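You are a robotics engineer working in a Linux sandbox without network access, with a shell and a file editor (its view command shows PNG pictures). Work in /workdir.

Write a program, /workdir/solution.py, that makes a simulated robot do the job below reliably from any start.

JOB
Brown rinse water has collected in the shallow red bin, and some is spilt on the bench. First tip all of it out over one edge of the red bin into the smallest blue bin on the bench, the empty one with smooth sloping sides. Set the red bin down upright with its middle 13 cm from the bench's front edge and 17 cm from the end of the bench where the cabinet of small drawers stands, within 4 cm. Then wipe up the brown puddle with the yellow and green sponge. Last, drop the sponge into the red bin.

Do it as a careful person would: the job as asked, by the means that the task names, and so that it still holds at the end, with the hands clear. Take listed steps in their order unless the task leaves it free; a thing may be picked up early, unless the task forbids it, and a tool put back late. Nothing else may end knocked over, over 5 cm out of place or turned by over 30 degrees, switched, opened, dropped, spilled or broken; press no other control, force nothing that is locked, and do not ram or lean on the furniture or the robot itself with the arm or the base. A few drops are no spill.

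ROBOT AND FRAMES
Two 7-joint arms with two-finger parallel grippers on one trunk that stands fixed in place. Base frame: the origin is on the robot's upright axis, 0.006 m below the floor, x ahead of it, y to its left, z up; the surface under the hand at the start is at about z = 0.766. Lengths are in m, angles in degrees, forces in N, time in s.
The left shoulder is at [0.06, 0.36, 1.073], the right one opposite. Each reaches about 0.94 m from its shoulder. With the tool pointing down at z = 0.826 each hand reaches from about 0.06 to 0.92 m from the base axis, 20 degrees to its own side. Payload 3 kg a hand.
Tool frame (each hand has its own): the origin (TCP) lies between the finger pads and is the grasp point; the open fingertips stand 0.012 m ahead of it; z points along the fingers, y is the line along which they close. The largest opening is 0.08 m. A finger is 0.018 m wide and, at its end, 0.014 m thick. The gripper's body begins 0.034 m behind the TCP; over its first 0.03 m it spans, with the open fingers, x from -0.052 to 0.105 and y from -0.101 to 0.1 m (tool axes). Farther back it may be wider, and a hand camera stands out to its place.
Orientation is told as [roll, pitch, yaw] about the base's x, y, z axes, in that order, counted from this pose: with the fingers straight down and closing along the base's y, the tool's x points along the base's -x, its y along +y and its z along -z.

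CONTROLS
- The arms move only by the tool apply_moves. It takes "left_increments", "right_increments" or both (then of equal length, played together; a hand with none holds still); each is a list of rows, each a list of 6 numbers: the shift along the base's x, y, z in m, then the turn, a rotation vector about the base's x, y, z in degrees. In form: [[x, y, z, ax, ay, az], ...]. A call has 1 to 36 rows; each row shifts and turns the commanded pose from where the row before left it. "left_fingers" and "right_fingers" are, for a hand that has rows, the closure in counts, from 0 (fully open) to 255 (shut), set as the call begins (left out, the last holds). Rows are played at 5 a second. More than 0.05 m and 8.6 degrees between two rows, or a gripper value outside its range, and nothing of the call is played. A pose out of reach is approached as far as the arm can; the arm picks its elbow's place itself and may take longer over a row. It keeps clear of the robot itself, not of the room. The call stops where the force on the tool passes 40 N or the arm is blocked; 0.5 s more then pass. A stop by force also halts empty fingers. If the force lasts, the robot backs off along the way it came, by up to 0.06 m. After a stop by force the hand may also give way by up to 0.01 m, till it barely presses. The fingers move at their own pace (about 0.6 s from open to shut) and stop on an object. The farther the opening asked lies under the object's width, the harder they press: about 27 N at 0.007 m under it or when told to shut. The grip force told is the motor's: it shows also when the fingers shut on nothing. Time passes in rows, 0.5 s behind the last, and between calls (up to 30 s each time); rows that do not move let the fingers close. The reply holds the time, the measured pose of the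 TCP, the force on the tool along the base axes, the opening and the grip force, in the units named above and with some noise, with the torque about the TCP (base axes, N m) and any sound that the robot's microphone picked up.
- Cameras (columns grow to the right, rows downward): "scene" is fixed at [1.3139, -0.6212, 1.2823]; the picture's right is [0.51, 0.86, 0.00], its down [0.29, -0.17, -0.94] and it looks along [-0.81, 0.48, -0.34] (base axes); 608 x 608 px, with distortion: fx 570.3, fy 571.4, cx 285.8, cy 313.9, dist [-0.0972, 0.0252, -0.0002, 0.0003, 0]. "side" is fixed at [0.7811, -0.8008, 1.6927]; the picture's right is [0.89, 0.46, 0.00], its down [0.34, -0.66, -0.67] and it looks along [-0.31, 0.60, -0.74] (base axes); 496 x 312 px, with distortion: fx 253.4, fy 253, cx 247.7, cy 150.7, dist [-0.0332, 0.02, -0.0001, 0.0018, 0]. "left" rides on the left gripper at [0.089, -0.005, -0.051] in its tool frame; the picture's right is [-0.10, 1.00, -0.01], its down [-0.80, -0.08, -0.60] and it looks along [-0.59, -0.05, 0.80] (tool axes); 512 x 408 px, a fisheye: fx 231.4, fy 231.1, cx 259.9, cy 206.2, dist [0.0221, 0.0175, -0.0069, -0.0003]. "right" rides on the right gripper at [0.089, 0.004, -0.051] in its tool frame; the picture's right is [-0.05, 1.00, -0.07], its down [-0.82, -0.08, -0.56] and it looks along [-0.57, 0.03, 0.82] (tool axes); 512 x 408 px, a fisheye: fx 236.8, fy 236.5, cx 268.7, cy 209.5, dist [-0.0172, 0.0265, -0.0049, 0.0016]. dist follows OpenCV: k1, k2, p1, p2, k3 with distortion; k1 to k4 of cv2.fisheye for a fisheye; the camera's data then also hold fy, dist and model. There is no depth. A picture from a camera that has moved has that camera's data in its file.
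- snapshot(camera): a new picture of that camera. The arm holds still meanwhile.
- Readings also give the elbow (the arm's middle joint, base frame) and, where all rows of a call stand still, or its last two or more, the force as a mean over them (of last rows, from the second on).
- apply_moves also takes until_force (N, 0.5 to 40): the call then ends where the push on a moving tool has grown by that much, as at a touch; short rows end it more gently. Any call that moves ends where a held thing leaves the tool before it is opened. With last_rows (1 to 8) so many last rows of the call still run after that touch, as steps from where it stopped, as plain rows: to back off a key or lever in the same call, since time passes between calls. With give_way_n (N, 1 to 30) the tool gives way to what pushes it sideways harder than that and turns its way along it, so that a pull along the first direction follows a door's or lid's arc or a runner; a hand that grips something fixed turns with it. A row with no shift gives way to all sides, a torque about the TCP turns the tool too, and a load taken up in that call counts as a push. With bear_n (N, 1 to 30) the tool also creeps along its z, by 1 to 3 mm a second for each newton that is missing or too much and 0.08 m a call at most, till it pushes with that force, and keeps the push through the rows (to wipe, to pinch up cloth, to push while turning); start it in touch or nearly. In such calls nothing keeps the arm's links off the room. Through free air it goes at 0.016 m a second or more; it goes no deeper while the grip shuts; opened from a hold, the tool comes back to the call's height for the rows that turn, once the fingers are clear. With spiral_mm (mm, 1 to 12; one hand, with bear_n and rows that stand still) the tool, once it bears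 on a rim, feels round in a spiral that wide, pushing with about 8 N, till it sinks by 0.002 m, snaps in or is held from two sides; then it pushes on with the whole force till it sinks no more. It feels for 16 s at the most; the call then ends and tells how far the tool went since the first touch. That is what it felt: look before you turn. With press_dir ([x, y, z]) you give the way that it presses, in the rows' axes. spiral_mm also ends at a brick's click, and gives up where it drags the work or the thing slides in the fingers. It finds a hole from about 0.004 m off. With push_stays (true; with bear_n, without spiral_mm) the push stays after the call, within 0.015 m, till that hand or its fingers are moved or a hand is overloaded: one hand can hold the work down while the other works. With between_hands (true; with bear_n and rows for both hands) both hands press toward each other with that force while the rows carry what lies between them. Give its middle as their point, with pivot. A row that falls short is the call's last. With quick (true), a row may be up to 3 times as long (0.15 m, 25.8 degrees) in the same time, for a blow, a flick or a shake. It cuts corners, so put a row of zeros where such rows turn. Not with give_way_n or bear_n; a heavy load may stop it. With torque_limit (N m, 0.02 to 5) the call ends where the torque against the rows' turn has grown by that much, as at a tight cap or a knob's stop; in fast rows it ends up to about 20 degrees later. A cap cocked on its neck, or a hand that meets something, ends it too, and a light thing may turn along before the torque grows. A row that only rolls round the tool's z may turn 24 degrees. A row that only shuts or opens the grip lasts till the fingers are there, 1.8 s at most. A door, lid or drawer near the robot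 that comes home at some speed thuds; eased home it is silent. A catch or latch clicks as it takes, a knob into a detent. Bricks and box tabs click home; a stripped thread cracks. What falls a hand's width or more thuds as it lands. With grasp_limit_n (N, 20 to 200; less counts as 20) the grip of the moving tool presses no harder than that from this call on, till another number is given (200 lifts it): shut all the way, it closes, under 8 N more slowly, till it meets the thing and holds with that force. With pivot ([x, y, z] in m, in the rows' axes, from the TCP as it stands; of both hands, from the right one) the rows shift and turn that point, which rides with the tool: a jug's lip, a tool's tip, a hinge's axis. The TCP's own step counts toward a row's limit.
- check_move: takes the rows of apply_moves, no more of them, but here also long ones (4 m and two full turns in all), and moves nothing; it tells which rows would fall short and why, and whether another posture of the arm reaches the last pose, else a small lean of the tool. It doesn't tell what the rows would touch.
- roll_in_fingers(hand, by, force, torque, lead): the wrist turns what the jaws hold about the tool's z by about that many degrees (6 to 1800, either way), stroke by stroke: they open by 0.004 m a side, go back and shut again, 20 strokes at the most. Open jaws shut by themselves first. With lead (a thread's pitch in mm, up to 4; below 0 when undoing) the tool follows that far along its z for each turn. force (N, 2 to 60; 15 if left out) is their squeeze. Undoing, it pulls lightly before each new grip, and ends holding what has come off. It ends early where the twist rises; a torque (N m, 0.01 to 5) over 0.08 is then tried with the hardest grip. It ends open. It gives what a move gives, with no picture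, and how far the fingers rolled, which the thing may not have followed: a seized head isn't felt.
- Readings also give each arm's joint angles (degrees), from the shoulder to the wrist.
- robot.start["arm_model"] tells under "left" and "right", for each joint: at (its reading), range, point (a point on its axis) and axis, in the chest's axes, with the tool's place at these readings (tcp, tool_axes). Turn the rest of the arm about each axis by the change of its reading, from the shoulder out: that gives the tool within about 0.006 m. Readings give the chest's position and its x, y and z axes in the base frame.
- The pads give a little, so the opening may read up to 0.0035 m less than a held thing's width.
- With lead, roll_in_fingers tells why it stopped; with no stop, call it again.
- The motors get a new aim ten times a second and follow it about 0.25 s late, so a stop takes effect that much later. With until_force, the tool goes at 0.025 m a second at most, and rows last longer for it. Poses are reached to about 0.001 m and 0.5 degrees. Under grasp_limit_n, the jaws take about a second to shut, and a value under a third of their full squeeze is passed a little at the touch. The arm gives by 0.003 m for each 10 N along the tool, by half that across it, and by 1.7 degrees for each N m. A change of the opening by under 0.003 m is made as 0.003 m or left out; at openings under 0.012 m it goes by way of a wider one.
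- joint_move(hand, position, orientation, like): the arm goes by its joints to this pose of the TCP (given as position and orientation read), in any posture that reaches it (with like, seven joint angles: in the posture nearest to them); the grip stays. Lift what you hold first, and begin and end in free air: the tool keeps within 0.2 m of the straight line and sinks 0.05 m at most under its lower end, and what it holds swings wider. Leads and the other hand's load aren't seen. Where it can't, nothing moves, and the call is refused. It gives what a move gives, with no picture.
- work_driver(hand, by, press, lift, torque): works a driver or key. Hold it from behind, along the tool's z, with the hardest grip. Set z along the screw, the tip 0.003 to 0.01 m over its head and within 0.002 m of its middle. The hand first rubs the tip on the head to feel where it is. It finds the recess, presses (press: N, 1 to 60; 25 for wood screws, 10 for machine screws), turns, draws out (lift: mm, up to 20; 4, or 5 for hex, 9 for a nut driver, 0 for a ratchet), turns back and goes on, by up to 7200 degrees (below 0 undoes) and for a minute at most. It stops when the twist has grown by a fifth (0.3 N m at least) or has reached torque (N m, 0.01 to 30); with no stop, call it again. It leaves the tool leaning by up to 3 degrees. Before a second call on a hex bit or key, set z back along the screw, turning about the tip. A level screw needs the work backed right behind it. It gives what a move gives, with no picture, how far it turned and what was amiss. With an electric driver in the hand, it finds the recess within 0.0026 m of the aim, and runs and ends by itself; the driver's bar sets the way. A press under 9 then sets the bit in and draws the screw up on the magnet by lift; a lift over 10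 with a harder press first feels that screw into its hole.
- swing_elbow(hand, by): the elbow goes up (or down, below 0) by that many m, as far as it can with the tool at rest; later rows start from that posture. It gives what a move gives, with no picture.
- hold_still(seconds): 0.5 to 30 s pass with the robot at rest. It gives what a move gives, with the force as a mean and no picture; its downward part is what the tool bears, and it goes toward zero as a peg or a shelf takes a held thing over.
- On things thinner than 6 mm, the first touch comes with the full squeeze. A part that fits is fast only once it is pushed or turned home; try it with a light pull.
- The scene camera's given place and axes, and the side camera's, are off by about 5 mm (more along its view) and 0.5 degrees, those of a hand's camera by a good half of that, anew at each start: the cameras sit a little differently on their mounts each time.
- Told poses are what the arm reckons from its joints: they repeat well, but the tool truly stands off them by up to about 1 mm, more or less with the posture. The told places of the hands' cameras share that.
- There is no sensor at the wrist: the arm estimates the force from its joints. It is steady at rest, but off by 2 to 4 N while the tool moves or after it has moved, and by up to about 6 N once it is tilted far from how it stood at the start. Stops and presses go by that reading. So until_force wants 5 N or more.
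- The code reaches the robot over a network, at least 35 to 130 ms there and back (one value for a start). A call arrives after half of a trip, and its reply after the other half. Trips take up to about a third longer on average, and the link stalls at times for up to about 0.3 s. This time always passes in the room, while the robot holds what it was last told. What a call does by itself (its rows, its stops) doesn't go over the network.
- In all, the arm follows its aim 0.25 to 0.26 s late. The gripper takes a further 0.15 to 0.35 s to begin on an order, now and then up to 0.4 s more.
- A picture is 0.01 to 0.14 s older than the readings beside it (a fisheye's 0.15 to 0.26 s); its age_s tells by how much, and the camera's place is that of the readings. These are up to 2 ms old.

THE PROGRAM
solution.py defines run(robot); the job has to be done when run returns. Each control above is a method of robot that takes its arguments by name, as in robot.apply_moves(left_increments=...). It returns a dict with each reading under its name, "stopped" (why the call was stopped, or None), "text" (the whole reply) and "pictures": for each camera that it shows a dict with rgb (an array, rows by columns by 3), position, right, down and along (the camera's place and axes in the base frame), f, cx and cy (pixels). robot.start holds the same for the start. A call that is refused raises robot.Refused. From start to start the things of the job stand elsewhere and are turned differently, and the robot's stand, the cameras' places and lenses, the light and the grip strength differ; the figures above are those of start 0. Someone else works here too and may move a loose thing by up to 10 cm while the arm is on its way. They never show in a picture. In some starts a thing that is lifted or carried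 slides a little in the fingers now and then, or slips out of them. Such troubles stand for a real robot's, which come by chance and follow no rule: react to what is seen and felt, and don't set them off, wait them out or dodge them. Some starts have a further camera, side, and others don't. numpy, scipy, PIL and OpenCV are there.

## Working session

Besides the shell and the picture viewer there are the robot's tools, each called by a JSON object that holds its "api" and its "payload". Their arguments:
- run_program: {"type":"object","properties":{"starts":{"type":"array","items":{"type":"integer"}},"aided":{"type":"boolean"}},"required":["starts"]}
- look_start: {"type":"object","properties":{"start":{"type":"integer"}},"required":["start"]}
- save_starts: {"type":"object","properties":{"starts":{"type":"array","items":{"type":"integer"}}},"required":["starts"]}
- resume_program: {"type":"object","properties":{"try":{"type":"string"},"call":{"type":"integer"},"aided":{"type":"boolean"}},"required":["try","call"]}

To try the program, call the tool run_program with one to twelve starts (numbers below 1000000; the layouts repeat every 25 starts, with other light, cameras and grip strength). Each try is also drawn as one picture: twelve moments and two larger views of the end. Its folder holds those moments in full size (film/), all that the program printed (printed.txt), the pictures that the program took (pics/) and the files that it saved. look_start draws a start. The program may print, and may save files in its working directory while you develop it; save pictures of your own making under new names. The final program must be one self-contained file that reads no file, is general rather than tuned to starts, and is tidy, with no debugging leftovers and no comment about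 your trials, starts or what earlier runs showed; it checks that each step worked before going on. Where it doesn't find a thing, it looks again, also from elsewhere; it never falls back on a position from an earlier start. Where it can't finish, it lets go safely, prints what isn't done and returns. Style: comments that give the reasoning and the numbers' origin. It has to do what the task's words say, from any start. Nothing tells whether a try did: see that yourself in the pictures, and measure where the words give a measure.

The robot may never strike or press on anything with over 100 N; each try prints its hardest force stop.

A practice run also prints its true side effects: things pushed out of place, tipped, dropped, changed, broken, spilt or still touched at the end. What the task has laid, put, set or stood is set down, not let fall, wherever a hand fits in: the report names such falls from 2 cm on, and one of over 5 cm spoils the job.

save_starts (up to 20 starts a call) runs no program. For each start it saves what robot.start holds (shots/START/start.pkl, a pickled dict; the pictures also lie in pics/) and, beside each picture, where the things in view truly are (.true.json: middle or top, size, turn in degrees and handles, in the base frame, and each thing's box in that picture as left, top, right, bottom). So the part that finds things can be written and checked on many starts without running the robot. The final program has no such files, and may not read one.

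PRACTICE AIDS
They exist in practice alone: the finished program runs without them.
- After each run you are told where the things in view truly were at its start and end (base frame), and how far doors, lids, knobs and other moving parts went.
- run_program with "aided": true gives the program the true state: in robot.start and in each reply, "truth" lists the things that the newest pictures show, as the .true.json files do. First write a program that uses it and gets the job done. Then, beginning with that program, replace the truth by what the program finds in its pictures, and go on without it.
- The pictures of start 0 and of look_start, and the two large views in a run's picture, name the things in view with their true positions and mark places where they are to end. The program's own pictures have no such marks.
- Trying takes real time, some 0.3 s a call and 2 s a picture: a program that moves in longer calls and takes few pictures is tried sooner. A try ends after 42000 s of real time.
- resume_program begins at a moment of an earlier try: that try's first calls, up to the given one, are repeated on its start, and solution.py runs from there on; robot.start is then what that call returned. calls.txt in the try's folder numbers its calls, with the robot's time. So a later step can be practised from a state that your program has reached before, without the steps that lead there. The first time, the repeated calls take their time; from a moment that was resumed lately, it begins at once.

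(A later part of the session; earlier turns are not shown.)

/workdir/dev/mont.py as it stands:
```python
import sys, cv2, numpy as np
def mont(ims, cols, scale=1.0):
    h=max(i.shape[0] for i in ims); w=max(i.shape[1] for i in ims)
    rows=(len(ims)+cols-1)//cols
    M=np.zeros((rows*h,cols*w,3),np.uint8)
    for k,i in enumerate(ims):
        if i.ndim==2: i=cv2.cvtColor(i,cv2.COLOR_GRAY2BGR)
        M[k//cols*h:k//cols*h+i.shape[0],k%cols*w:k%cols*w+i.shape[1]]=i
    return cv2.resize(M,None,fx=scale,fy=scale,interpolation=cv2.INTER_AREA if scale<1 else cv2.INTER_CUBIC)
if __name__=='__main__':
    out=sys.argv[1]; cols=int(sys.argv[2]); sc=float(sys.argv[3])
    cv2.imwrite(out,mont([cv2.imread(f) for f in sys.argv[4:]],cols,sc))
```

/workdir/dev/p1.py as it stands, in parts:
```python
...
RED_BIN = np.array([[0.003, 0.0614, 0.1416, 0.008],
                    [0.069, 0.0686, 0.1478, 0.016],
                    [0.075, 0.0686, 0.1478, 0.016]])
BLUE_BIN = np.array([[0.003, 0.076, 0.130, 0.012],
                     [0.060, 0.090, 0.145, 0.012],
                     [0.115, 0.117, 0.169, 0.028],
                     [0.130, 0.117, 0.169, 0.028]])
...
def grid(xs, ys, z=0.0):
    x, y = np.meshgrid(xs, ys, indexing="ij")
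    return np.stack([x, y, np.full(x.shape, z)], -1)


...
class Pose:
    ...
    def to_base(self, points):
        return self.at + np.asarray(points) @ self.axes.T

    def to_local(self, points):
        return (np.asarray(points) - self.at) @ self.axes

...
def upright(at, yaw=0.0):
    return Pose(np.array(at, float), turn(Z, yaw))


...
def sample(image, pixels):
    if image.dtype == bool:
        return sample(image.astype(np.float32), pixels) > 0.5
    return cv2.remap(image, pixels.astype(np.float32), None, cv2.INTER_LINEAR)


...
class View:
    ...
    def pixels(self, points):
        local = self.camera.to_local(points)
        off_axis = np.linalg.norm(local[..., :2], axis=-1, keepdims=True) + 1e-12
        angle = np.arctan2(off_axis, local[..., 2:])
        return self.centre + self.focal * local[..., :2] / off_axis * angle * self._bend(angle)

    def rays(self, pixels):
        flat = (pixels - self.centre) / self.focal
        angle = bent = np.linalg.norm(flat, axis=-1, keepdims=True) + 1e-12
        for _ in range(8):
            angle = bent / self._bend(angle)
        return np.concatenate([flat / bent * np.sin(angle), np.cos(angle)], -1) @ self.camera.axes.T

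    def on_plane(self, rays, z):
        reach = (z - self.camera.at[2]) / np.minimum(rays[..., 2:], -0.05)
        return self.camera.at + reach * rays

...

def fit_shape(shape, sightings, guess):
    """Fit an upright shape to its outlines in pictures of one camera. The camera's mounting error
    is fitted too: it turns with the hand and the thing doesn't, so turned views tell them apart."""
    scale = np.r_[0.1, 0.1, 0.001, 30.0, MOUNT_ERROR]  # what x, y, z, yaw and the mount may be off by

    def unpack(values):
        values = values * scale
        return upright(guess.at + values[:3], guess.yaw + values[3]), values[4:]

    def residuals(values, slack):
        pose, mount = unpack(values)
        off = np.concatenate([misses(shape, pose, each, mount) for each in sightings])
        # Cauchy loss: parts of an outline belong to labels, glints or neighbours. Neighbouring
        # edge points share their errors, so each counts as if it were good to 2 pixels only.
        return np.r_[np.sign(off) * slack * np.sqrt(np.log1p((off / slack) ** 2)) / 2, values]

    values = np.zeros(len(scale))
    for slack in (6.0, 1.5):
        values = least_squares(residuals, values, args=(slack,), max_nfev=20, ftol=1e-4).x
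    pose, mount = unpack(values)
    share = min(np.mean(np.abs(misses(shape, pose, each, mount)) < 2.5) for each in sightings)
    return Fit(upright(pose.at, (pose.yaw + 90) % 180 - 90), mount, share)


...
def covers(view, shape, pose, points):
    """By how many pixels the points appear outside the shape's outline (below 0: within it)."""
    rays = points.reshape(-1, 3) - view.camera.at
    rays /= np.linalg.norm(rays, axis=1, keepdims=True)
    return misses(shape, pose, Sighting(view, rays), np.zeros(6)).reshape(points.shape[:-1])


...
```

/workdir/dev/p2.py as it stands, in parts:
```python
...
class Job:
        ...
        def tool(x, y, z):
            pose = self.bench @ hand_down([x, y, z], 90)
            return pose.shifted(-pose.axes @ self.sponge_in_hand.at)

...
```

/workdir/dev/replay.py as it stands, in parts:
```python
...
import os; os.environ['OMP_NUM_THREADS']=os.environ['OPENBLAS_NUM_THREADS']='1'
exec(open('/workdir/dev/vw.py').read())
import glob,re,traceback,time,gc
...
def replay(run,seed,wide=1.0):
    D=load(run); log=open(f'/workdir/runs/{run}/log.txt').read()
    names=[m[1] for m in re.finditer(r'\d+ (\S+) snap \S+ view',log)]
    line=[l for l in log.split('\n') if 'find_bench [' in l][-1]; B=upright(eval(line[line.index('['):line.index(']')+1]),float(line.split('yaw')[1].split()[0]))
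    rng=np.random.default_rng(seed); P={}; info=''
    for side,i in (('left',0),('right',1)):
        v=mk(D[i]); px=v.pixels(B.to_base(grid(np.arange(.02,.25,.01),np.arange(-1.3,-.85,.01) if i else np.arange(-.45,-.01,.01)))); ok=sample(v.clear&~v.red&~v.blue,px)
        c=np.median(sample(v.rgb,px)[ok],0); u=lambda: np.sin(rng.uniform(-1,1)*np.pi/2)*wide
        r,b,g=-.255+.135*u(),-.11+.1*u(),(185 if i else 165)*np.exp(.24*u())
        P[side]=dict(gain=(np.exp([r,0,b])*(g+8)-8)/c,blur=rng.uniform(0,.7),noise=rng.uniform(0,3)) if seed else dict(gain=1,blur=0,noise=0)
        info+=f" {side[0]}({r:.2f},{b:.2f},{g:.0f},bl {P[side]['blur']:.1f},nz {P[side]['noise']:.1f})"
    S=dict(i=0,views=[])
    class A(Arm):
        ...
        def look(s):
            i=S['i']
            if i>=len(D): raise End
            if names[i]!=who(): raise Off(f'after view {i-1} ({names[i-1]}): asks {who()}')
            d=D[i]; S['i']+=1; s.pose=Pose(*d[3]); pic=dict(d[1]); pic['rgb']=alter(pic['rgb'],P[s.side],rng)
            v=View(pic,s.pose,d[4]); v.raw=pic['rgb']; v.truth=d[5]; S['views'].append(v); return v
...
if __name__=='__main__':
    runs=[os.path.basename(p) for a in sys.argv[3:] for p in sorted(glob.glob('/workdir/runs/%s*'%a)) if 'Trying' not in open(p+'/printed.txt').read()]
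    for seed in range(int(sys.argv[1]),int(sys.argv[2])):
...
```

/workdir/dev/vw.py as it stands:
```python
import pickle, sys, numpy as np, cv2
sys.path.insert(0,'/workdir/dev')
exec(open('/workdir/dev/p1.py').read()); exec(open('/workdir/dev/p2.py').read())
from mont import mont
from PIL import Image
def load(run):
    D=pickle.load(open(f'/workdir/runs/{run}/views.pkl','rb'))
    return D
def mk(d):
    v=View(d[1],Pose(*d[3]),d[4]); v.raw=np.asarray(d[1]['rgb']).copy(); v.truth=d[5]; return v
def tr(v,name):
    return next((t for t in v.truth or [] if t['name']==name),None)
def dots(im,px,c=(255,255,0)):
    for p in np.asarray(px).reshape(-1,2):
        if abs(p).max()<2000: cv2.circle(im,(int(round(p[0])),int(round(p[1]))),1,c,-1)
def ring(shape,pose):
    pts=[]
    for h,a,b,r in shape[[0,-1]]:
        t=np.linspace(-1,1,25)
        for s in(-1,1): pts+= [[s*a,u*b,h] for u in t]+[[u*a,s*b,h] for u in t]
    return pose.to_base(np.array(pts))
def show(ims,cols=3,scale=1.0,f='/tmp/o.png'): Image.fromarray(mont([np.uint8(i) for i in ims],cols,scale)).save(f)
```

```bash
cd /workdir; grep -hv " ok " /tmp/r[12].txt | sed 's/after view//; s/asks.* l(/l(/' | sort -k5,5 -k1,1 | cut -c1-170; python3 - <<'E'
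exec(open('/workdir/dev/vw.py').read())
import glob,os
A=[]
for p in sorted(sum((glob.glob('/workdir/runs/%s*'%a) for a in ('010','018','025','030','032')),[])):
    run=os.path.basename(p); D=load(run); log=open(p+'/log.txt').read(); row=[]
    line=[l for l in log.split('\n') if 'find_bench [' in l][-1]; B=upright(eval(line[line.index('['):line.index(']')+1]),float(line.split('yaw')[1].split()[0]))
    for i in (0,1):
        v=mk(D[i]); px=v.pixels(B.to_base(grid(np.arange(.02,.25,.01),np.arange(-1.3,-.85,.01) if i else np.arange(-.45,-.01,.01)))); ok=sample(v.clear&~v.red&~v.blue,px)
        c=np.median(sample(v.rgb,px)[ok],0); l=np.log(c+8); row+=[l[0]-l[1],l[2]-l[1],c[1]]
    A.append(row)
np.set_printoptions(suppress=True,precision=2); print(len(A),np.percentile(A,[0,10,50,90,100],axis=0))
E
```

```text
025_start127 16000127 FAIL  2 (empty>find_blue_bin): l(-0.37,-0.04,136,bl 0.3,nz 1.5) r(-0.14,-0.14,222,bl 0.6,nz 0.3) 3 0
025_start127 2000127 FAIL  2 (empty>find_blue_bin): l(-0.26,-0.20,208,bl 0.0,nz 2.3) r(-0.17,-0.17,228,bl 0.6,nz 0.4) 3 0
025_start127 23000127 FAIL  2 (empty>find_blue_bin): l(-0.38,-0.16,204,bl 0.5,nz 1.2) r(-0.21,-0.10,234,bl 0.3,nz 2.2) 3 0
025_start127 7000127 FAIL  2 (empty>find_blue_bin): l(-0.36,-0.04,133,bl 0.5,nz 1.8) r(-0.18,-0.20,233,bl 0.3,nz 1.2) 3 0
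025_start132 19000132 FAIL  13 (empty>find_blue_bin): l(-0.24,-0.14,137,bl 0.2,nz 2.2) r(-0.12,-0.18,228,bl 0.4,nz 2.2) 14 1
025_start132 3000132 FAIL  13 (empty>find_blue_bin): l(-0.36,-0.15,209,bl 0.0,nz 1.3) r(-0.12,-0.20,226,bl 0.6,nz 1.1) 14 1
025_start132 5000132 FAIL  13 (empty>find_blue_bin): l(-0.13,-0.19,141,bl 0.5,nz 0.7) r(-0.12,-0.02,233,bl 0.5,nz 1.8) 14 1
025_start136 4000136 FAIL  2 (empty>find_blue_bin): l(-0.39,-0.03,167,bl 0.0,nz 2.2) r(-0.16,-0.20,234,bl 0.6,nz 1.4) 3 0
025_start85 5000085 FAIL  2 (empty>find_blue_bin): l(-0.38,-0.16,131,bl 0.1,nz 1.9) r(-0.12,-0.20,230,bl 0.4,nz 2.6) 3 0
025_start85 9000085 FAIL  2 (empty>find_blue_bin): l(-0.18,-0.14,151,bl 0.1,nz 2.1) r(-0.15,-0.19,223,bl 0.5,nz 2.6) 3 0
030_start203 18000203 FAIL  2 (empty>find_blue_bin): l(-0.39,-0.12,134,bl 0.6,nz 0.7) r(-0.14,-0.20,146,bl 0.1,nz 0.8) 3 0
030_start203 2000203 FAIL  2 (empty>find_blue_bin): l(-0.27,-0.21,133,bl 0.7,nz 1.7) r(-0.13,-0.14,153,bl 0.6,nz 1.1) 3 0
030_start203 23000203 FAIL  2 (empty>find_blue_bin): l(-0.18,-0.07,146,bl 0.6,nz 1.2) r(-0.14,-0.17,163,bl 0.0,nz 0.7) 3 0
030_start203 25000203 FAIL  2 (empty>find_blue_bin): l(-0.38,-0.04,131,bl 0.4,nz 2.8) r(-0.18,-0.21,180,bl 0.3,nz 2.8) 3 0
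030_start203 3000203 FAIL  2 (empty>find_blue_bin): l(-0.33,-0.15,149,bl 0.5,nz 2.5) r(-0.12,-0.19,211,bl 0.2,nz 1.6) 3 0
030_start203 4000203 FAIL  2 (empty>find_blue_bin): l(-0.37,-0.20,157,bl 0.3,nz 2.5) r(-0.12,-0.19,147,bl 0.4,nz 2.1) 3 0
030_start203 5000203 FAIL  2 (empty>find_blue_bin): l(-0.22,-0.01,182,bl 0.7,nz 0.3) r(-0.13,-0.21,171,bl 0.7,nz 1.0) 3 0
030_start253 11000253 FAIL  2 (empty>find_blue_bin): l(-0.31,-0.17,209,bl 0.2,nz 1.5) r(-0.19,-0.08,226,bl 0.2,nz 1.2) 3 0
030_start253 17000253 FAIL  2 (empty>find_blue_bin): l(-0.12,-0.06,144,bl 0.1,nz 2.5) r(-0.21,-0.20,229,bl 0.0,nz 1.8) 3 0
030_start253 22000253 FAIL  2 (empty>find_blue_bin): l(-0.37,-0.21,194,bl 0.7,nz 2.1) r(-0.12,-0.16,234,bl 0.7,nz 0.4) 3 0
030_start253 25000253 FAIL  2 (empty>find_blue_bin): l(-0.19,-0.19,146,bl 0.6,nz 1.2) r(-0.12,-0.06,216,bl 0.4,nz 2.1) 3 0
030_start253 26000253 FAIL  2 (empty>find_blue_bin): l(-0.38,-0.13,131,bl 0.5,nz 0.1) r(-0.17,-0.03,235,bl 0.4,nz 0.3) 3 0
030_start253 4000253 FAIL  2 (empty>find_blue_bin): l(-0.12,-0.01,167,bl 0.6,nz 0.2) r(-0.20,-0.12,223,bl 0.4,nz 2.0) 3 0
030_start253 5000253 FAIL  2 (empty>find_blue_bin): l(-0.37,-0.16,145,bl 0.4,nz 1.0) r(-0.15,-0.01,223,bl 0.2,nz 2.8) 3 0
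030_start353 13000353 FAIL  13 (empty>find_blue_bin): l(-0.23,-0.08,170,bl 0.2,nz 2.1) r(-0.15,-0.21,235,bl 0.3,nz 2.9) 14 1
030_start353 20000353 FAIL  13 (empty>find_blue_bin): l(-0.20,-0.01,177,bl 0.6,nz 0.7) r(-0.15,-0.15,229,bl 0.3,nz 0.9) 14 1
032_start156 17000156 FAIL  13 (empty>find_blue_bin): l(-0.29,-0.01,190,bl 0.0,nz 1.7) r(-0.12,-0.03,234,bl 0.4,nz 0.9) 14 1
032_start328 13000328 FAIL  13 (empty>find_blue_bin): l(-0.37,-0.11,130,bl 0.2,nz 1.8) r(-0.16,-0.21,234,bl 0.6,nz 0.4) 14 1
030_start203 17000203 FAIL  5 (empty>take>aim_at): l(-0.18,-0.20,207,bl 0.3,nz 2.8) r(-0.24,-0.18,181,bl 0.4,nz 1.4) 6 1
030_start203 7000203 FAIL  5 (empty>take>aim_at): l(-0.32,-0.02,205,bl 0.2,nz 0.9) r(-0.37,-0.05,147,bl 0.2,nz 2.3) 6 1
030_start253 9000253 FAIL  5 (empty>take>aim_at): l(-0.37,-0.13,206,bl 0.3,nz 0.0) r(-0.37,-0.12,177,bl 0.4,nz 1.1) 6 1
030_start278 18000278 FAIL  5 (empty>take>aim_at): l(-0.14,-0.14,190,bl 0.4,nz 1.3) r(-0.16,-0.14,219,bl 0.1,nz 1.4) 6 1
032_start328 17000328 FAIL  5 (empty>take>aim_at): l(-0.13,-0.20,188,bl 0.6,nz 1.5) r(-0.24,-0.06,153,bl 0.2,nz 1.5) 6 1
030_start203 10000203 FAIL  3 (empty>take>aim_at>find): l(-0.33,-0.14,197,bl 0.3,nz 1.2) r(-0.33,-0.18,191,bl 0.6,nz 0.5) 4 0
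030_start203 11000203 FAIL  3 (empty>take>aim_at>find): l(-0.30,-0.15,192,bl 0.5,nz 2.0) r(-0.31,-0.07,164,bl 0.1,nz 0.6) 4 0
030_start203 12000203 FAIL  3 (empty>take>aim_at>find): l(-0.35,-0.12,192,bl 0.2,nz 3.0) r(-0.37,-0.21,154,bl 0.1,nz 0.5) 4 0
030_start203 24000203 FAIL  3 (empty>take>aim_at>find): l(-0.14,-0.18,197,bl 0.2,nz 0.8) r(-0.28,-0.05,189,bl 0.5,nz 2.8) 4 0
030_start203 9000203 FAIL  3 (empty>take>aim_at>find): l(-0.12,-0.21,201,bl 0.2,nz 2.2) r(-0.35,-0.10,220,bl 0.6,nz 0.7) 4 0
030_start278 19000278 FAIL  3 (empty>take>aim_at>find): l(-0.31,-0.01,193,bl 0.4,nz 0.5) r(-0.35,-0.21,220,bl 0.4,nz 1.7) 4 0
031_start128 24000128 FAIL  3 (empty>take>aim_at>find): l(-0.12,-0.01,206,bl 0.3,nz 1.2) r(-0.28,-0.21,209,bl 0.7,nz 0.0) 4 0
031_start303 10000303 FAIL  3 (empty>take>aim_at>find): l(-0.18,-0.21,208,bl 0.2,nz 0.9) r(-0.39,-0.11,146,bl 0.4,nz 1.8) 4 0
031_start303 15000303 FAIL  3 (empty>take>aim_at>find): l(-0.12,-0.01,169,bl 0.2,nz 1.0) r(-0.13,-0.02,222,bl 0.1,nz 2.1) 4 0
031_start303 18000303 FAIL  3 (empty>take>aim_at>find): l(-0.14,-0.17,141,bl 0.2,nz 1.8) r(-0.14,-0.04,234,bl 0.3,nz 0.7) 4 0
031_start303 2000303 FAIL  3 (empty>take>aim_at>find): l(-0.13,-0.02,135,bl 0.0,nz 0.4) r(-0.37,-0.07,159,bl 0.7,nz 1.8) 4 0
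031_start303 25000303 FAIL  3 (empty>take>aim_at>find): l(-0.13,-0.16,179,bl 0.5,nz 2.2) r(-0.34,-0.01,170,bl 0.3,nz 2.3) 4 0
031_start303 7000303 FAIL  3 (empty>take>aim_at>find): l(-0.14,-0.06,162,bl 0.2,nz 2.7) r(-0.18,-0.04,186,bl 0.6,nz 2.2) 4 0
032_start328 15000328 FAIL  3 (empty>take>aim_at>find): l(-0.13,-0.20,209,bl 0.4,nz 2.0) r(-0.25,-0.09,227,bl 0.6,nz 2.0) 4 0
032_start328 20000328 FAIL  3 (empty>take>aim_at>find): l(-0.12,-0.01,196,bl 0.3,nz 0.6) r(-0.27,-0.16,206,bl 0.2,nz 3.0) 4 0
032_start328 2000328 FAIL  3 (empty>take>aim_at>find): l(-0.35,-0.12,203,bl 0.3,nz 0.7) r(-0.19,-0.21,234,bl 0.1,nz 0.4) 4 0
032_start328 23000328 FAIL  3 (empty>take>aim_at>find): l(-0.13,-0.15,210,bl 0.7,nz 1.8) r(-0.36,-0.20,174,bl 0.4,nz 0.7) 4 0
032_start328 25000328 FAIL  3 (empty>take>aim_at>find): l(-0.14,-0.18,204,bl 0.5,nz 2.8) r(-0.38,-0.06,206,bl 0.5,nz 1.4) 4 0
025_start100 21000100 FAIL  1 (survey): l(-0.38,-0.03,209,bl 0.1,nz 0.7) r(-0.21,-0.06,235,bl 0.2,nz 2.3) 2 0
025_start100 3000100 FAIL  1 (survey): l(-0.39,-0.01,203,bl 0.6,nz 0.2) r(-0.12,-0.20,148,bl 0.4,nz 2.8) 2 0
025_start105 21000105 FAIL  1 (survey): l(-0.39,-0.01,134,bl 0.6,nz 2.7) r(-0.15,-0.15,159,bl 0.0,nz 0.8) 2 0
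025_start85 6000085 FAIL  1 (survey): l(-0.38,-0.01,205,bl 0.4,nz 2.3) r(-0.12,-0.06,227,bl 0.4,nz 1.2) 2 0
030_start253 13000253 FAIL  1 (survey): l(-0.20,-0.20,207,bl 0.4,nz 0.5) r(-0.39,-0.11,229,bl 0.2,nz 0.5) 2 0
030_start253 14000253 FAIL  1 (survey): l(-0.12,-0.21,130,bl 0.1,nz 2.7) r(-0.27,-0.02,214,bl 0.6,nz 1.4) 2 0
030_start253 16000253 FAIL  1 (survey): l(-0.23,-0.19,210,bl 0.7,nz 0.8) r(-0.18,-0.20,155,bl 0.6,nz 1.3) 2 0
030_start253 21000253 FAIL  1 (survey): l(-0.21,-0.05,207,bl 0.6,nz 1.9) r(-0.20,-0.06,150,bl 0.2,nz 2.0) 2 0
031_start128 20000128 FAIL  1 (survey): l(-0.12,-0.20,162,bl 0.5,nz 0.4) r(-0.36,-0.21,228,bl 0.2,nz 0.8) 2 0
031_start303 14000303 FAIL  1 (survey): l(-0.12,-0.21,199,bl 0.5,nz 1.8) r(-0.26,-0.01,195,bl 0.4,nz 1.4) 2 0
025_start136 1000136 FAIL view 14: the red bin stands off its place l(-0.36,-0.01,206,bl 0.6,nz 1.8) r(-0.31,-0.07,233,bl 0.5,nz 0.6) 15 1
025_start136 13000136 FAIL view 14: the red bin stands off its place l(-0.15,-0.20,198,bl 0.0,nz 2.4) r(-0.35,-0.08,161,bl 0.5,nz 0.3) 15 1
025_start136 17000136 FAIL view 14: the red bin stands off its place l(-0.38,-0.01,205,bl 0.3,nz 2.8) r(-0.36,-0.02,153,bl 0.3,nz 0.3) 15 1
025_start136 18000136 FAIL view 14: the red bin stands off its place l(-0.28,-0.06,203,bl 0.6,nz 0.1) r(-0.38,-0.05,208,bl 0.4,nz 2.4) 15 1
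025_start136 25000136 FAIL view 14: the red bin stands off its place l(-0.35,-0.12,209,bl 0.3,nz 1.8) r(-0.37,-0.01,153,bl 0.0,nz 0.9) 15 1
025_start136 26000136 FAIL view 14: the red bin stands off its place l(-0.24,-0.09,198,bl 0.0,nz 0.3) r(-0.14,-0.12,186,bl 0.4,nz 1.4) 15 1
025_start136 3000136 FAIL view 14: the red bin stands off its place l(-0.39,-0.18,207,bl 0.2,nz 0.1) r(-0.32,-0.21,155,bl 0.2,nz 2.6) 15 1
025_start136 9000136 FAIL view 14: the red bin stands off its place l(-0.32,-0.01,209,bl 0.7,nz 0.9) r(-0.19,-0.18,232,bl 0.1,nz 3.0) 15 1
032_start328 8000328 FAIL view 14: the red bin stands off its place l(-0.17,-0.21,202,bl 0.2,nz 1.9) r(-0.38,-0.01,177,bl 0.6,nz 1.4) 15 1
031_start303 11000303 FAIL view 6: the red bin's wall is not between the fingers l(-0.18,-0.15,136,bl 0.6,nz 2.2) r(-0.31,-0.21,156,bl 0.0,nz 0.9) 7 1
031_start303 19000303 FAIL view 6: the red bin's wall is not between the fingers l(-0.19,-0.11,147,bl 0.5,nz 0.1) r(-0.30,-0.01,204,bl 0.4,nz 1.5) 7 1
44 [[ -0.32  -0.2  119.56  -0.36  -0.18 147.09]
 [ -0.28  -0.17 133.9   -0.31  -0.14 155.88]
 [ -0.2   -0.11 162.15  -0.25  -0.1  174.92]
 [ -0.14  -0.03 189.28  -0.2   -0.02 199.12]
 [ -0.11   0.03 205.58  -0.18   0.04 223.59]]
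```

```bash
cd /workdir; cat > dev/rshow.py <<'E'
__name__='x'
exec(open('/workdir/dev/replay.py').read())
ims=[]
for a in sys.argv[1:]:
    run,sd,*k=a.split(':'); res,info,S=replay(run,int(sd)); print(a,res,info)
    v=S['views'][int(k[0]) if k else -1]; im=v.raw.copy()
    for m,c in ((v.blue,(255,255,0)),(v.red,(0,255,255))): im[m&~ndimage.binary_erosion(m)]=c
    ims.append(im); S.clear(); gc.collect()
show(ims,3)
E
python3 dev/rshow.py 025_start127:23000127 030_start203:2000203 030_start253:11000253 030_start203:10000203 031_start303:2000303 030_start203:7000203 031_start303:11000303 025_start136:1000136:0 030_start253:21000253:0
```

```text
025_start127:23000127 after view 2 (empty>find_blue_bin): asks empty>find_blue_bin  l(-0.38,-0.16,204,bl 0.5,nz 1.2) r(-0.21,-0.10,234,bl 0.3,nz 2.2)
030_start203:2000203 after view 2 (empty>find_blue_bin): asks empty>find_blue_bin  l(-0.27,-0.21,133,bl 0.7,nz 1.7) r(-0.13,-0.14,153,bl 0.6,nz 1.1)
030_start253:11000253 after view 2 (empty>find_blue_bin): asks empty>find_blue_bin  l(-0.31,-0.17,209,bl 0.2,nz 1.5) r(-0.19,-0.08,226,bl 0.2,nz 1.2)
030_start203:10000203 after view 3 (empty>take>aim_at>find): asks empty>take>aim_at>find  l(-0.33,-0.14,197,bl 0.3,nz 1.2) r(-0.33,-0.18,191,bl 0.6,nz 0.5)
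031_start303:2000303 after view 3 (empty>take>aim_at>find): asks empty>take>aim_at>find  l(-0.13,-0.02,135,bl 0.0,nz 0.4) r(-0.37,-0.07,159,bl 0.7,nz 1.8)
030_start203:7000203 after view 5 (empty>take>aim_at): asks empty>take>aim_at>find  l(-0.32,-0.02,205,bl 0.2,nz 0.9) r(-0.37,-0.05,147,bl 0.2,nz 2.3)
031_start303:11000303 view 6: the red bin's wall is not between the fingers  l(-0.18,-0.15,136,bl 0.6,nz 2.2) r(-0.31,-0.21,156,bl 0.0,nz 0.9)
025_start136:1000136:0 view 14: the red bin stands off its place  l(-0.36,-0.01,206,bl 0.6,nz 1.8) r(-0.31,-0.07,233,bl 0.5,nz 0.6)
030_start253:21000253:0 after view 1 (survey): asks survey  l(-0.21,-0.05,207,bl 0.6,nz 1.9) r(-0.20,-0.06,150,bl 0.2,nz 2.0)
```

View /tmp/o.png

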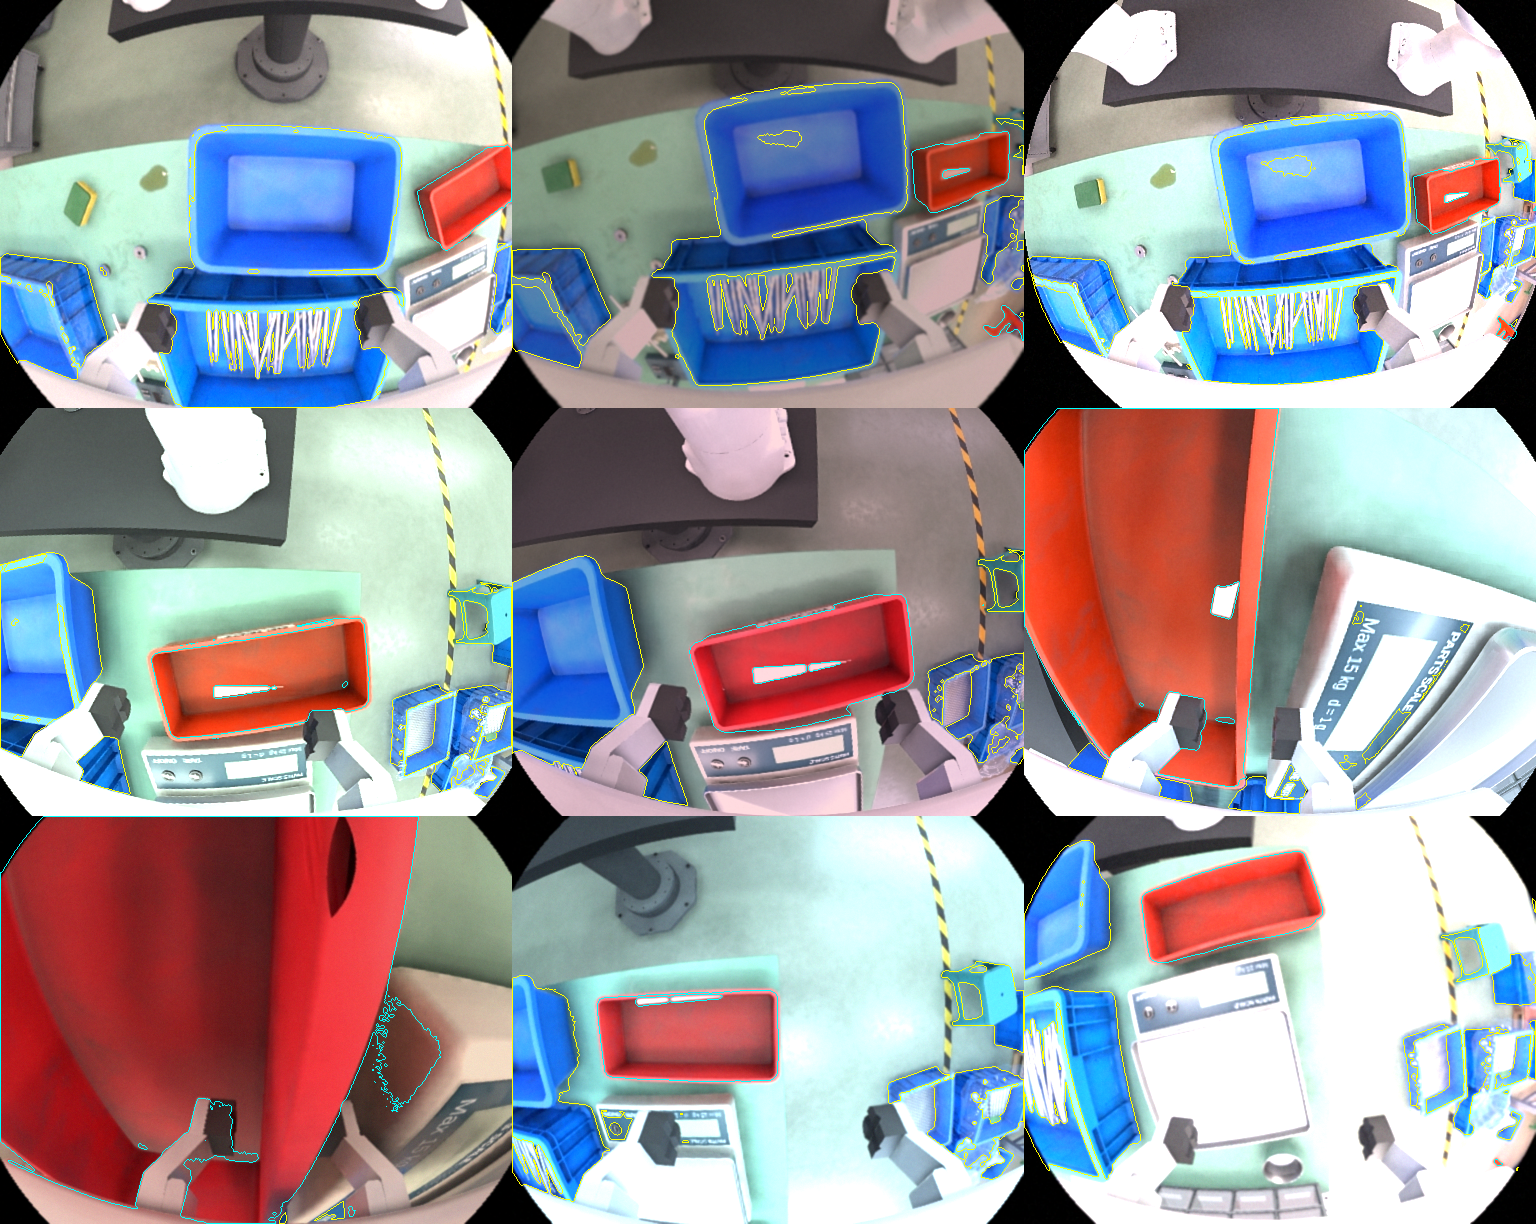

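```bash
cd /workdir; cat > /tmp/j.py <<'E'
exec(open('/workdir/dev/vw.py').read())
import glob,os,re,gc
A=[]; PR=[[],[]]; PB=[[],[]]; rng=np.random.default_rng(0)
def cast(v):
    g=v.redness+v.blueness; plain=v.clear&(v.blueness<.1)&(v.rgb[...,1]>60)&(v.rgb[...,1]<250)
    m=plain&(g<np.percentile(g[plain],15)); return np.median(v.redness[m]),np.median(v.blueness[m])
def grey(v):
    m=v.clear&(np.abs(v.redness)<.5)&(v.blueness<.15)&(v.rgb.max(-1)<250); return np.median(v.redness[m]),np.median(v.blueness[m])
def palm(v):
    px=v.pixels(v.tool.to_base(grid(np.arange(0.0,.03,.002),np.arange(-.03,.03,.002),-.04))); px=px[(px[...,1]<404)][None]
    return np.median(sample(v.redness,px)),np.median(sample(v.blueness,px))
for p in sorted(sum((glob.glob('/workdir/runs/%s*'%a) for a in ('010','011','018','025','030','031','032')),[])):
    run=os.path.basename(p); D=load(run); log=open(p+'/log.txt').read()
    line=[l for l in log.split('\n') if 'find_bench [' in l][-1]; B=upright(eval(line[line.index('['):line.index(']')+1]),float(line.split('yaw')[1].split()[0]))
    for i in (0,1):
        v=mk(D[i]); ys=np.arange(-1.3,-.85,.01) if i else np.arange(-.45,-.01,.01); row=[i]
        for xs in (np.arange(.02,.25,.01),np.arange(-.12,-.02,.01)):
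            px=v.pixels(B.to_base(grid(xs,ys))); ok=sample(v.clear&~v.red&~v.blue,px)
            row+=[np.median(sample(m,px)[ok]) if ok.any() else np.nan for m in (v.redness,v.blueness)]
        A.append(row+[*cast(v),*grey(v),*palm(v),v.rgb[v.clear].mean(),(v.rgb[v.clear].max(-1)>250).mean()])
A=np.array(A); np.set_printoptions(suppress=True,precision=3,linewidth=200)
for i in (0,1):
    a=A[A[:,0]==i][:,1:]; print(len(a),'bench floor green grey palm'); print(np.nanmean(a,0)); print(np.nanstd(a,0))
    for k,n in ((0,'bench'),(2,'floor')): print(n,np.nanstd(a[:,:10]-np.tile(a[:,k:k+2],5),0))
    print(np.percentile(a[:,10:],[0,10,50,90,100],axis=0).T)
E
python3 /tmp/j.py 2>&1 | grep -v Warn
```

```text
Traceback (most recent call last):
  File "/tmp/j.py", line 20, in <module>
    A.append(row+[*cast(v),*grey(v),*palm(v),v.rgb[v.clear].mean(),(v.rgb[v.clear].max(-1)>250).mean()])
                                     ~~~~^^^
  File "/tmp/j.py", line 11, in palm
    return np.median(sample(v.redness,px)),np.median(sample(v.blueness,px))
                     ~~~~~~^^^^^^^^^^^^^^
  File "<string>", line 132, in sample
cv2.error: OpenCV(4.12.0) /io/opencv/modules/imgproc/src/imgwarp.cpp:1703: error: (-215:Assertion failed) !_map1.empty() in function 'remap'
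```

```bash
cd /workdir; python3 - <<'E'
s=open('/tmp/j.py').read()
a=s.index("    px=v.pixels(v.tool"); b=s.index("for p in sorted")
s=s[:a]+"    return np.median(v.redness[-6:,150:360]),np.median(v.blueness[-6:,150:360])\n"+s[b:]
open('/tmp/j.py','w').write(s)
E
python3 /tmp/j.py 2>&1 | grep -v Warn
```

```text
52 bench floor green grey palm
[ -0.223  -0.101  -0.02   -0.066  -0.23   -0.108  -0.03   -0.073   0.019  -0.004 127.646   0.018]
[ 0.05   0.058  0.048  0.063  0.048  0.057  0.042  0.049  0.048  0.047 14.151  0.035]
bench [0.    0.    0.035 0.048 0.012 0.009 0.026 0.02  0.035 0.026]
floor [0.035 0.048 0.    0.    0.032 0.053 0.017 0.042 0.029 0.044]
[[101.405 112.706 126.418 148.312 158.446]
 [  0.      0.      0.002   0.048   0.17 ]]
52 bench floor green grey palm
[ -0.248  -0.092  -0.034  -0.074  -0.269  -0.101  -0.14   -0.07   -0.047   0.049 123.285   0.044]
[ 0.048  0.049  0.048  0.048  0.049  0.049  0.115  0.047  0.18   0.111 12.264  0.054]
bench [0.    0.    0.025 0.022 0.008 0.004 0.101 0.015 0.185 0.118]
floor [0.025 0.022 0.    0.    0.026 0.022 0.096 0.013 0.181 0.116]
[[104.44  110.883 119.547 138.741 167.691]
 [  0.      0.      0.016   0.108   0.208]]
```

```bash
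cd /workdir; cat > /tmp/k.py <<'E'
exec(open('/workdir/dev/vw.py').read())
import glob,os,re,gc
rng=np.random.default_rng(0); H={k:[] for k in ('ri','ro','bi','bo')}
def cast(v):
    g=v.redness+v.blueness; plain=v.clear&(v.blueness<.1)&(v.rgb[...,1]>60)&(v.rgb[...,1]<250)
    m=plain&(g<np.percentile(g[plain],15)); return np.array([np.median(v.redness[m])+.25,np.median(v.blueness[m])+.1])
px=np.stack(np.meshgrid(np.arange(0,512,2.),np.arange(0,408,2.)),-1)
for p in sorted(sum((glob.glob('/workdir/runs/%s*'%a) for a in ('018','025','030','031','032')),[])):
    run=os.path.basename(p); D=load(run); L=open(p+'/log.txt').read().split('\n'); C={'left':cast(mk(D[0])),'right':cast(mk(D[1]))}; n=0
    for k,l in enumerate(L):
        m=re.search(r'(\S+) snap (\S+) view (\d+)',l)
        if not m or 'fit_shape' not in L[k+1] or int(m[3])>14: continue
        if m[2]=='left': key,shape='r',RED_BIN
        elif m[1].endswith('find_blue_bin'): key,shape='b',BLUE_BIN
        else: continue
        v=mk(D[int(m[3])]); line=L[k+1]; P=upright(eval(line[line.index('['):line.index(']')+1]),float(line.split('yaw')[1].split()[0]))
        if v.tool.at[2]<.9: continue
        c=covers(v,shape,P,v.camera.at+v.rays(px)); ok=sample(v.clear,px)
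        F=np.stack([sample(v.redness,px)-C[m[2]][0],sample(v.blueness,px)-C[m[2]][1],*np.moveaxis(sample(v.rgb,px),-1,0)],-1)
        if key=='b': ok&=P.to_local(v.on_plane(v.rays(px),P.at[2]+.13))[...,0]<.04
        H[key+'i'].append(F[ok&(c<-4)&(c>-9)]); H[key+'o'].append(F[ok&(c>4)&(c<25)])
import matplotlib; matplotlib.use('Agg'); import matplotlib.pyplot as pl
pickle.dump(H,open('/tmp/H.pkl','wb'))
H={k:np.concatenate(v) for k,v in H.items()}
f,a=pl.subplots(2,2,figsize=(14,11)); a=a.ravel()
for k,c in (('o','k'),('i','r')):
    r,b=H['r'+k],H['b'+k]; kw=dict(c=c,ms=1,alpha=.15,ls='',marker='.')
    a[0].plot(r[:,2],r[:,0],**kw); a[1].plot(b[:,0],b[:,1],**kw); a[2].plot(b[:,4],b[:,1],**kw); a[3].plot(b[:,4],b[:,1]-b[:,0],**kw)
a[0].set_ylim(-.3,1.5); a[1].set_xlim(-1.5,.5); a[3].set_ylim(-.3,1.3)
for x,t in zip(a,('red: R vs redness','blue: redness vs blueness','blue: B vs blueness','blue: B vs b-r')): x.set_title(t); x.grid()
pl.tight_layout(); pl.savefig('/tmp/o.png',dpi=90)
E
python3 /tmp/k.py
```

```text
Traceback (most recent call last):
  File "/tmp/k.py", line 22, in <module>
    import matplotlib; matplotlib.use('Agg'); import matplotlib.pyplot as pl
    ^^^^^^^^^^^^^^^^^
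ModuleNotFoundError: No module named 'matplotlib'
```

View /tmp/o.png

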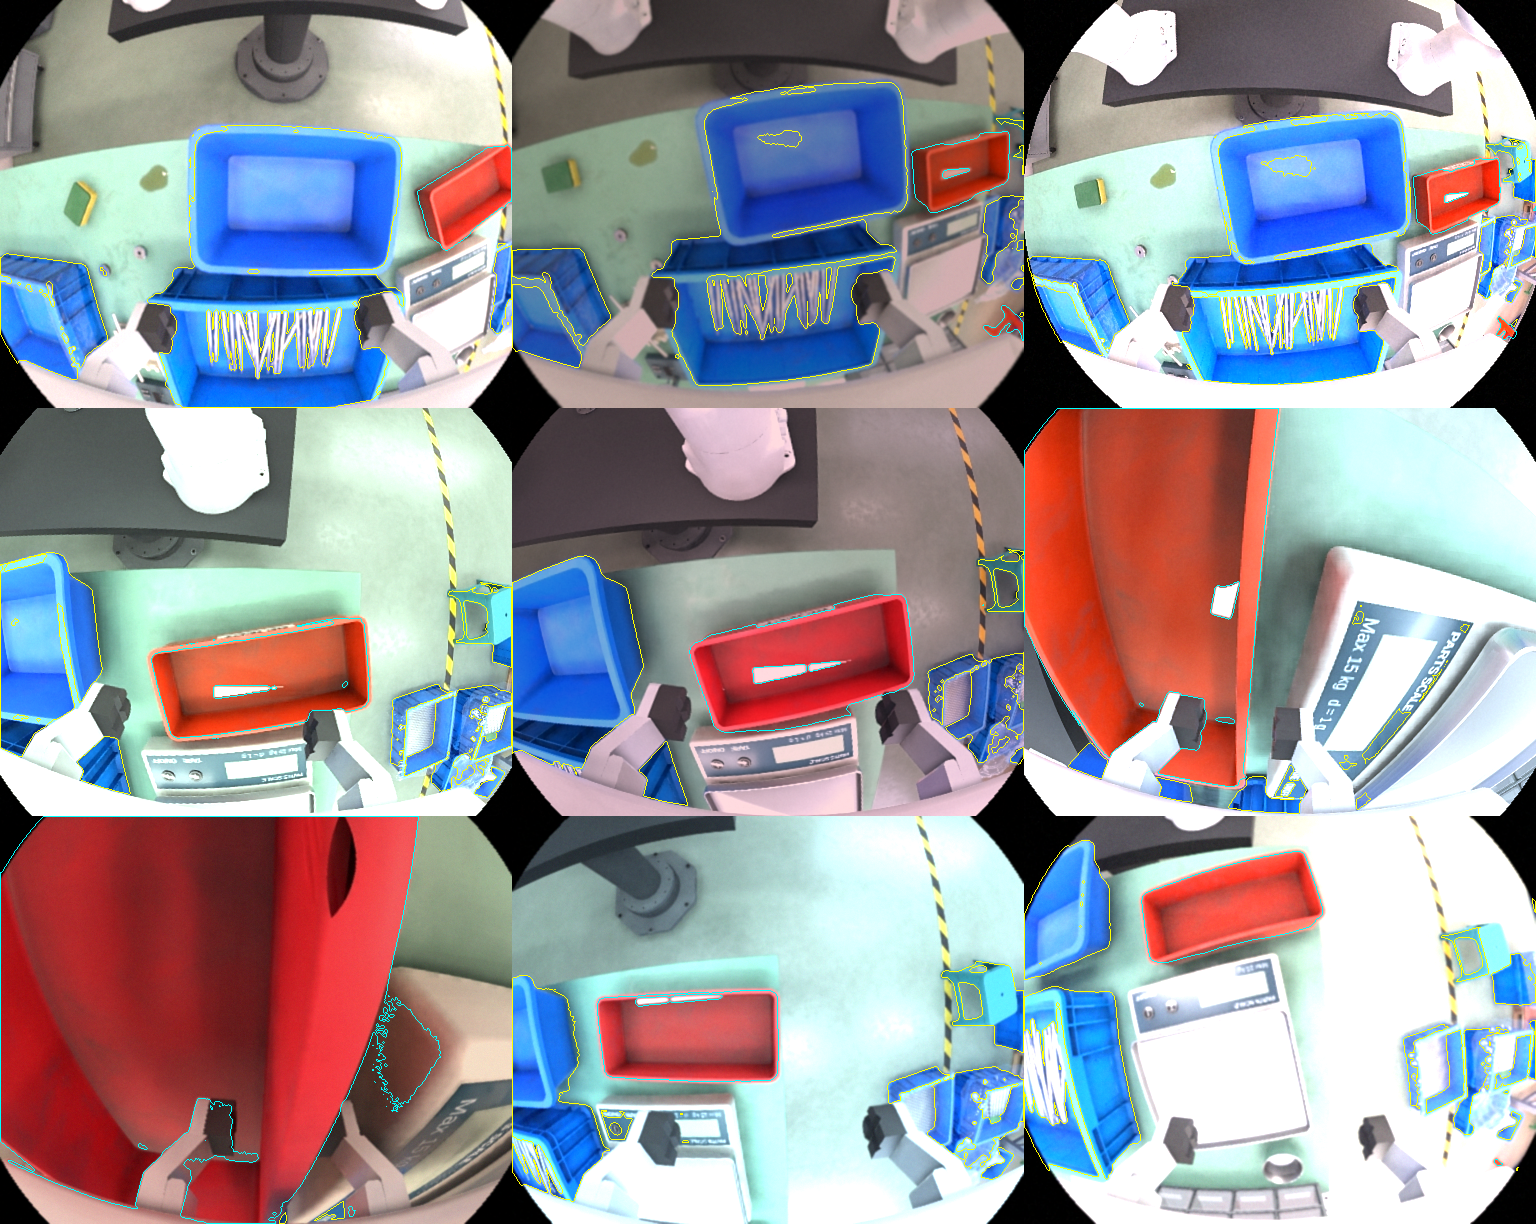

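```bash
cd /workdir; cat > /tmp/l.py <<'E'
exec(open('/workdir/dev/vw.py').read())
H={k:np.concatenate(v) for k,v in pickle.load(open('/tmp/H.pkl','rb')).items()}
def plot(key,fx,fy,xr,yr,xs,ys,title):
    W,Ht=480,400; im=np.full((Ht,W,3),255.)
    for k,c in (('o',(1,1,1)),('i',(0,1,1))):
        d=H[key+k]; h=np.histogram2d(fy(d),fx(d),(Ht//2,W//2),[yr,xr])[0][::-1]; h=np.kron(np.log1p(h)/4,np.ones((2,2)))
        im*=1-np.clip(h,0,1)[...,None]*c
    im=np.uint8(im).copy()
    for x in xs: u=int((x-xr[0])/(xr[1]-xr[0])*W); cv2.line(im,(u,0),(u,Ht),(150,200,255)); cv2.putText(im,f'{x:g}',(u+2,Ht-4),0,.4,(0,0,200))
    for y in ys: u=int((yr[1]-y)/(yr[1]-yr[0])*Ht); cv2.line(im,(0,u),(W,u),(150,200,255)); cv2.putText(im,f'{y:g}',(2,u-2),0,.4,(0,0,200))
    cv2.putText(im,title,(60,14),0,.5,(0,120,0)); return im
show([plot('r',lambda d:d[:,2],lambda d:d[:,0],(0,270),(-.3,1.5),range(0,251,50),(0,.25,.5,.75,1),'red: R vs redness'),
plot('b',lambda d:d[:,4],lambda d:d[:,1],(0,270),(-.3,.9),range(0,251,50),(0,.2,.4,.6),'blue: B vs blueness'),
plot('b',lambda d:d[:,4],lambda d:d[:,1]-d[:,0],(0,270),(-.3,1.5),range(0,251,50),(0,.25,.5,.75,1),'blue: B vs b-r')],3)
E
python3 /tmp/l.py
```

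```text
Traceback (most recent call last):
  File "/tmp/l.py", line 2, in <module>
    H={k:np.concatenate(v) for k,v in pickle.load(open('/tmp/H.pkl','rb')).items()}
                                                  ~~~~^^^^^^^^^^^^^^^^^^^
FileNotFoundError: [Errno 2] No such file or directory: '/tmp/H.pkl'
```

View /tmp/o.png

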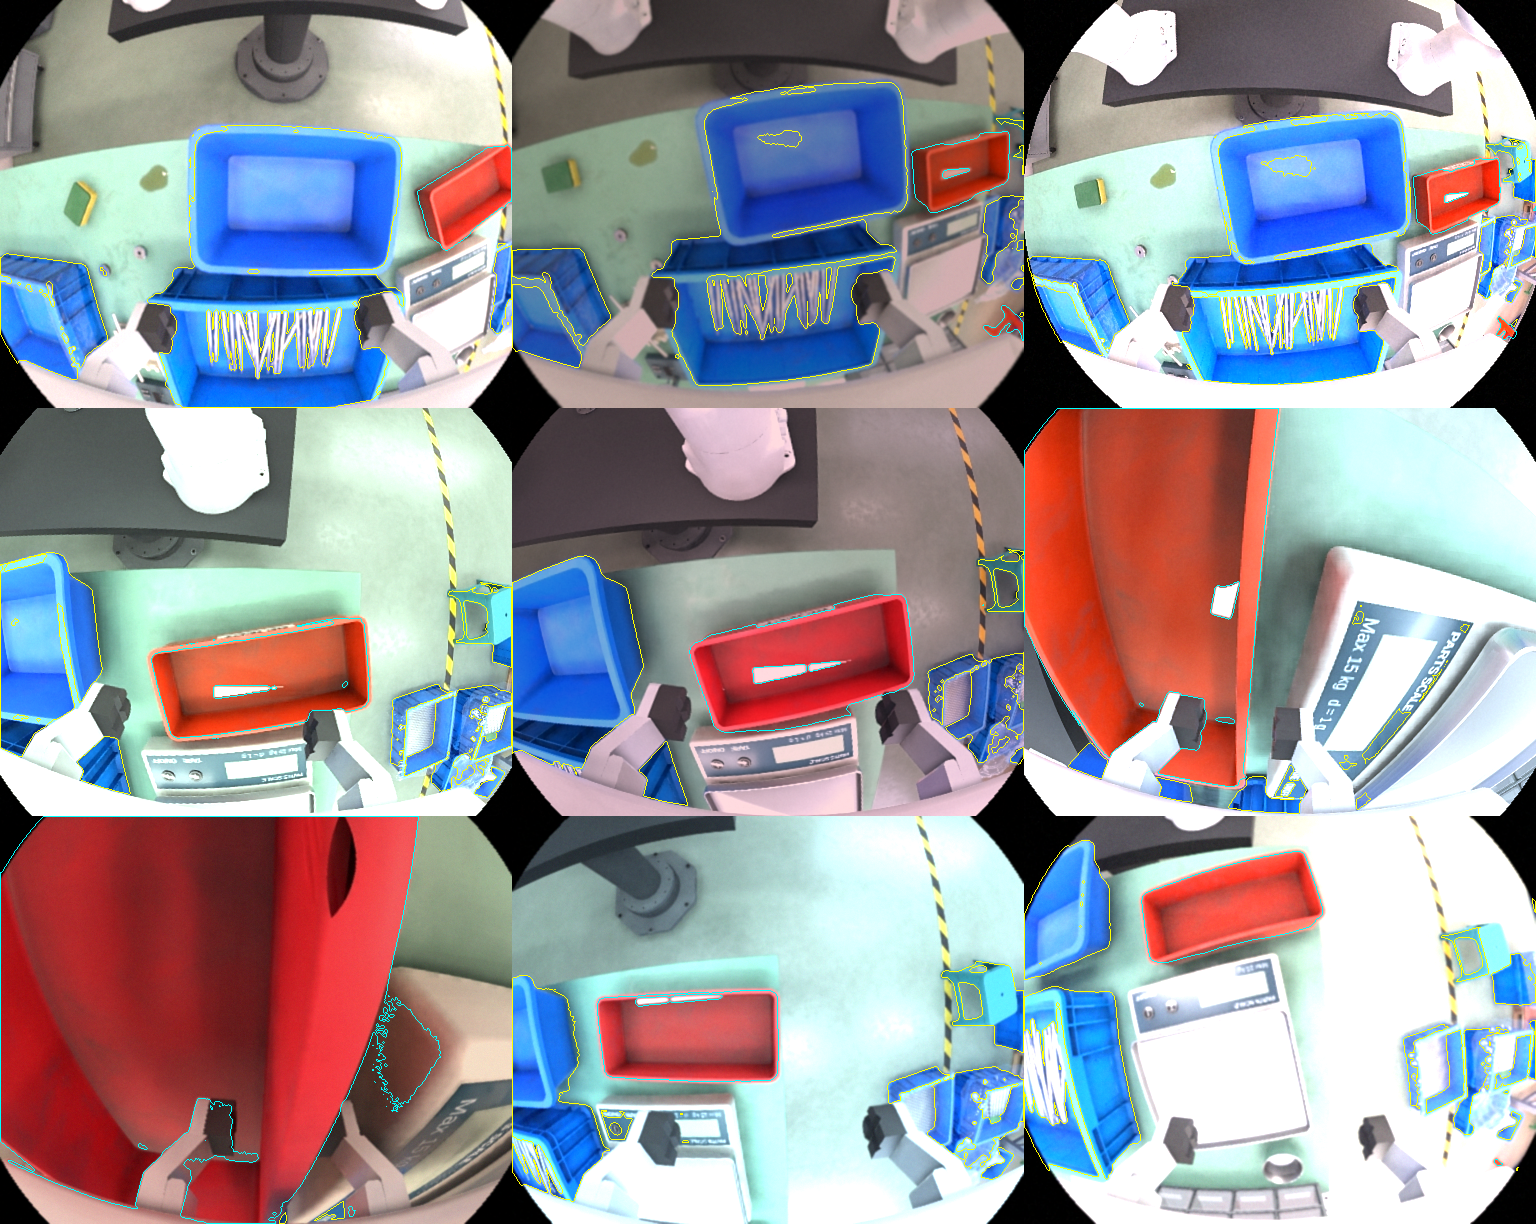

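```bash
cd /workdir; python3 - <<'E'
s=open('/tmp/k.py').read(); s=s[:s.index("import matplotlib")]+"pickle.dump(H,open('/tmp/H.pkl','wb'))\n"; open('/tmp/k.py','w').write(s)
E
rm /tmp/o.png; python3 /tmp/k.py && python3 /tmp/l.py && ls -la /tmp/o.png
```

```text
-rw-r--r-- 1 agent agent 75535 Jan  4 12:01 /tmp/o.png
```

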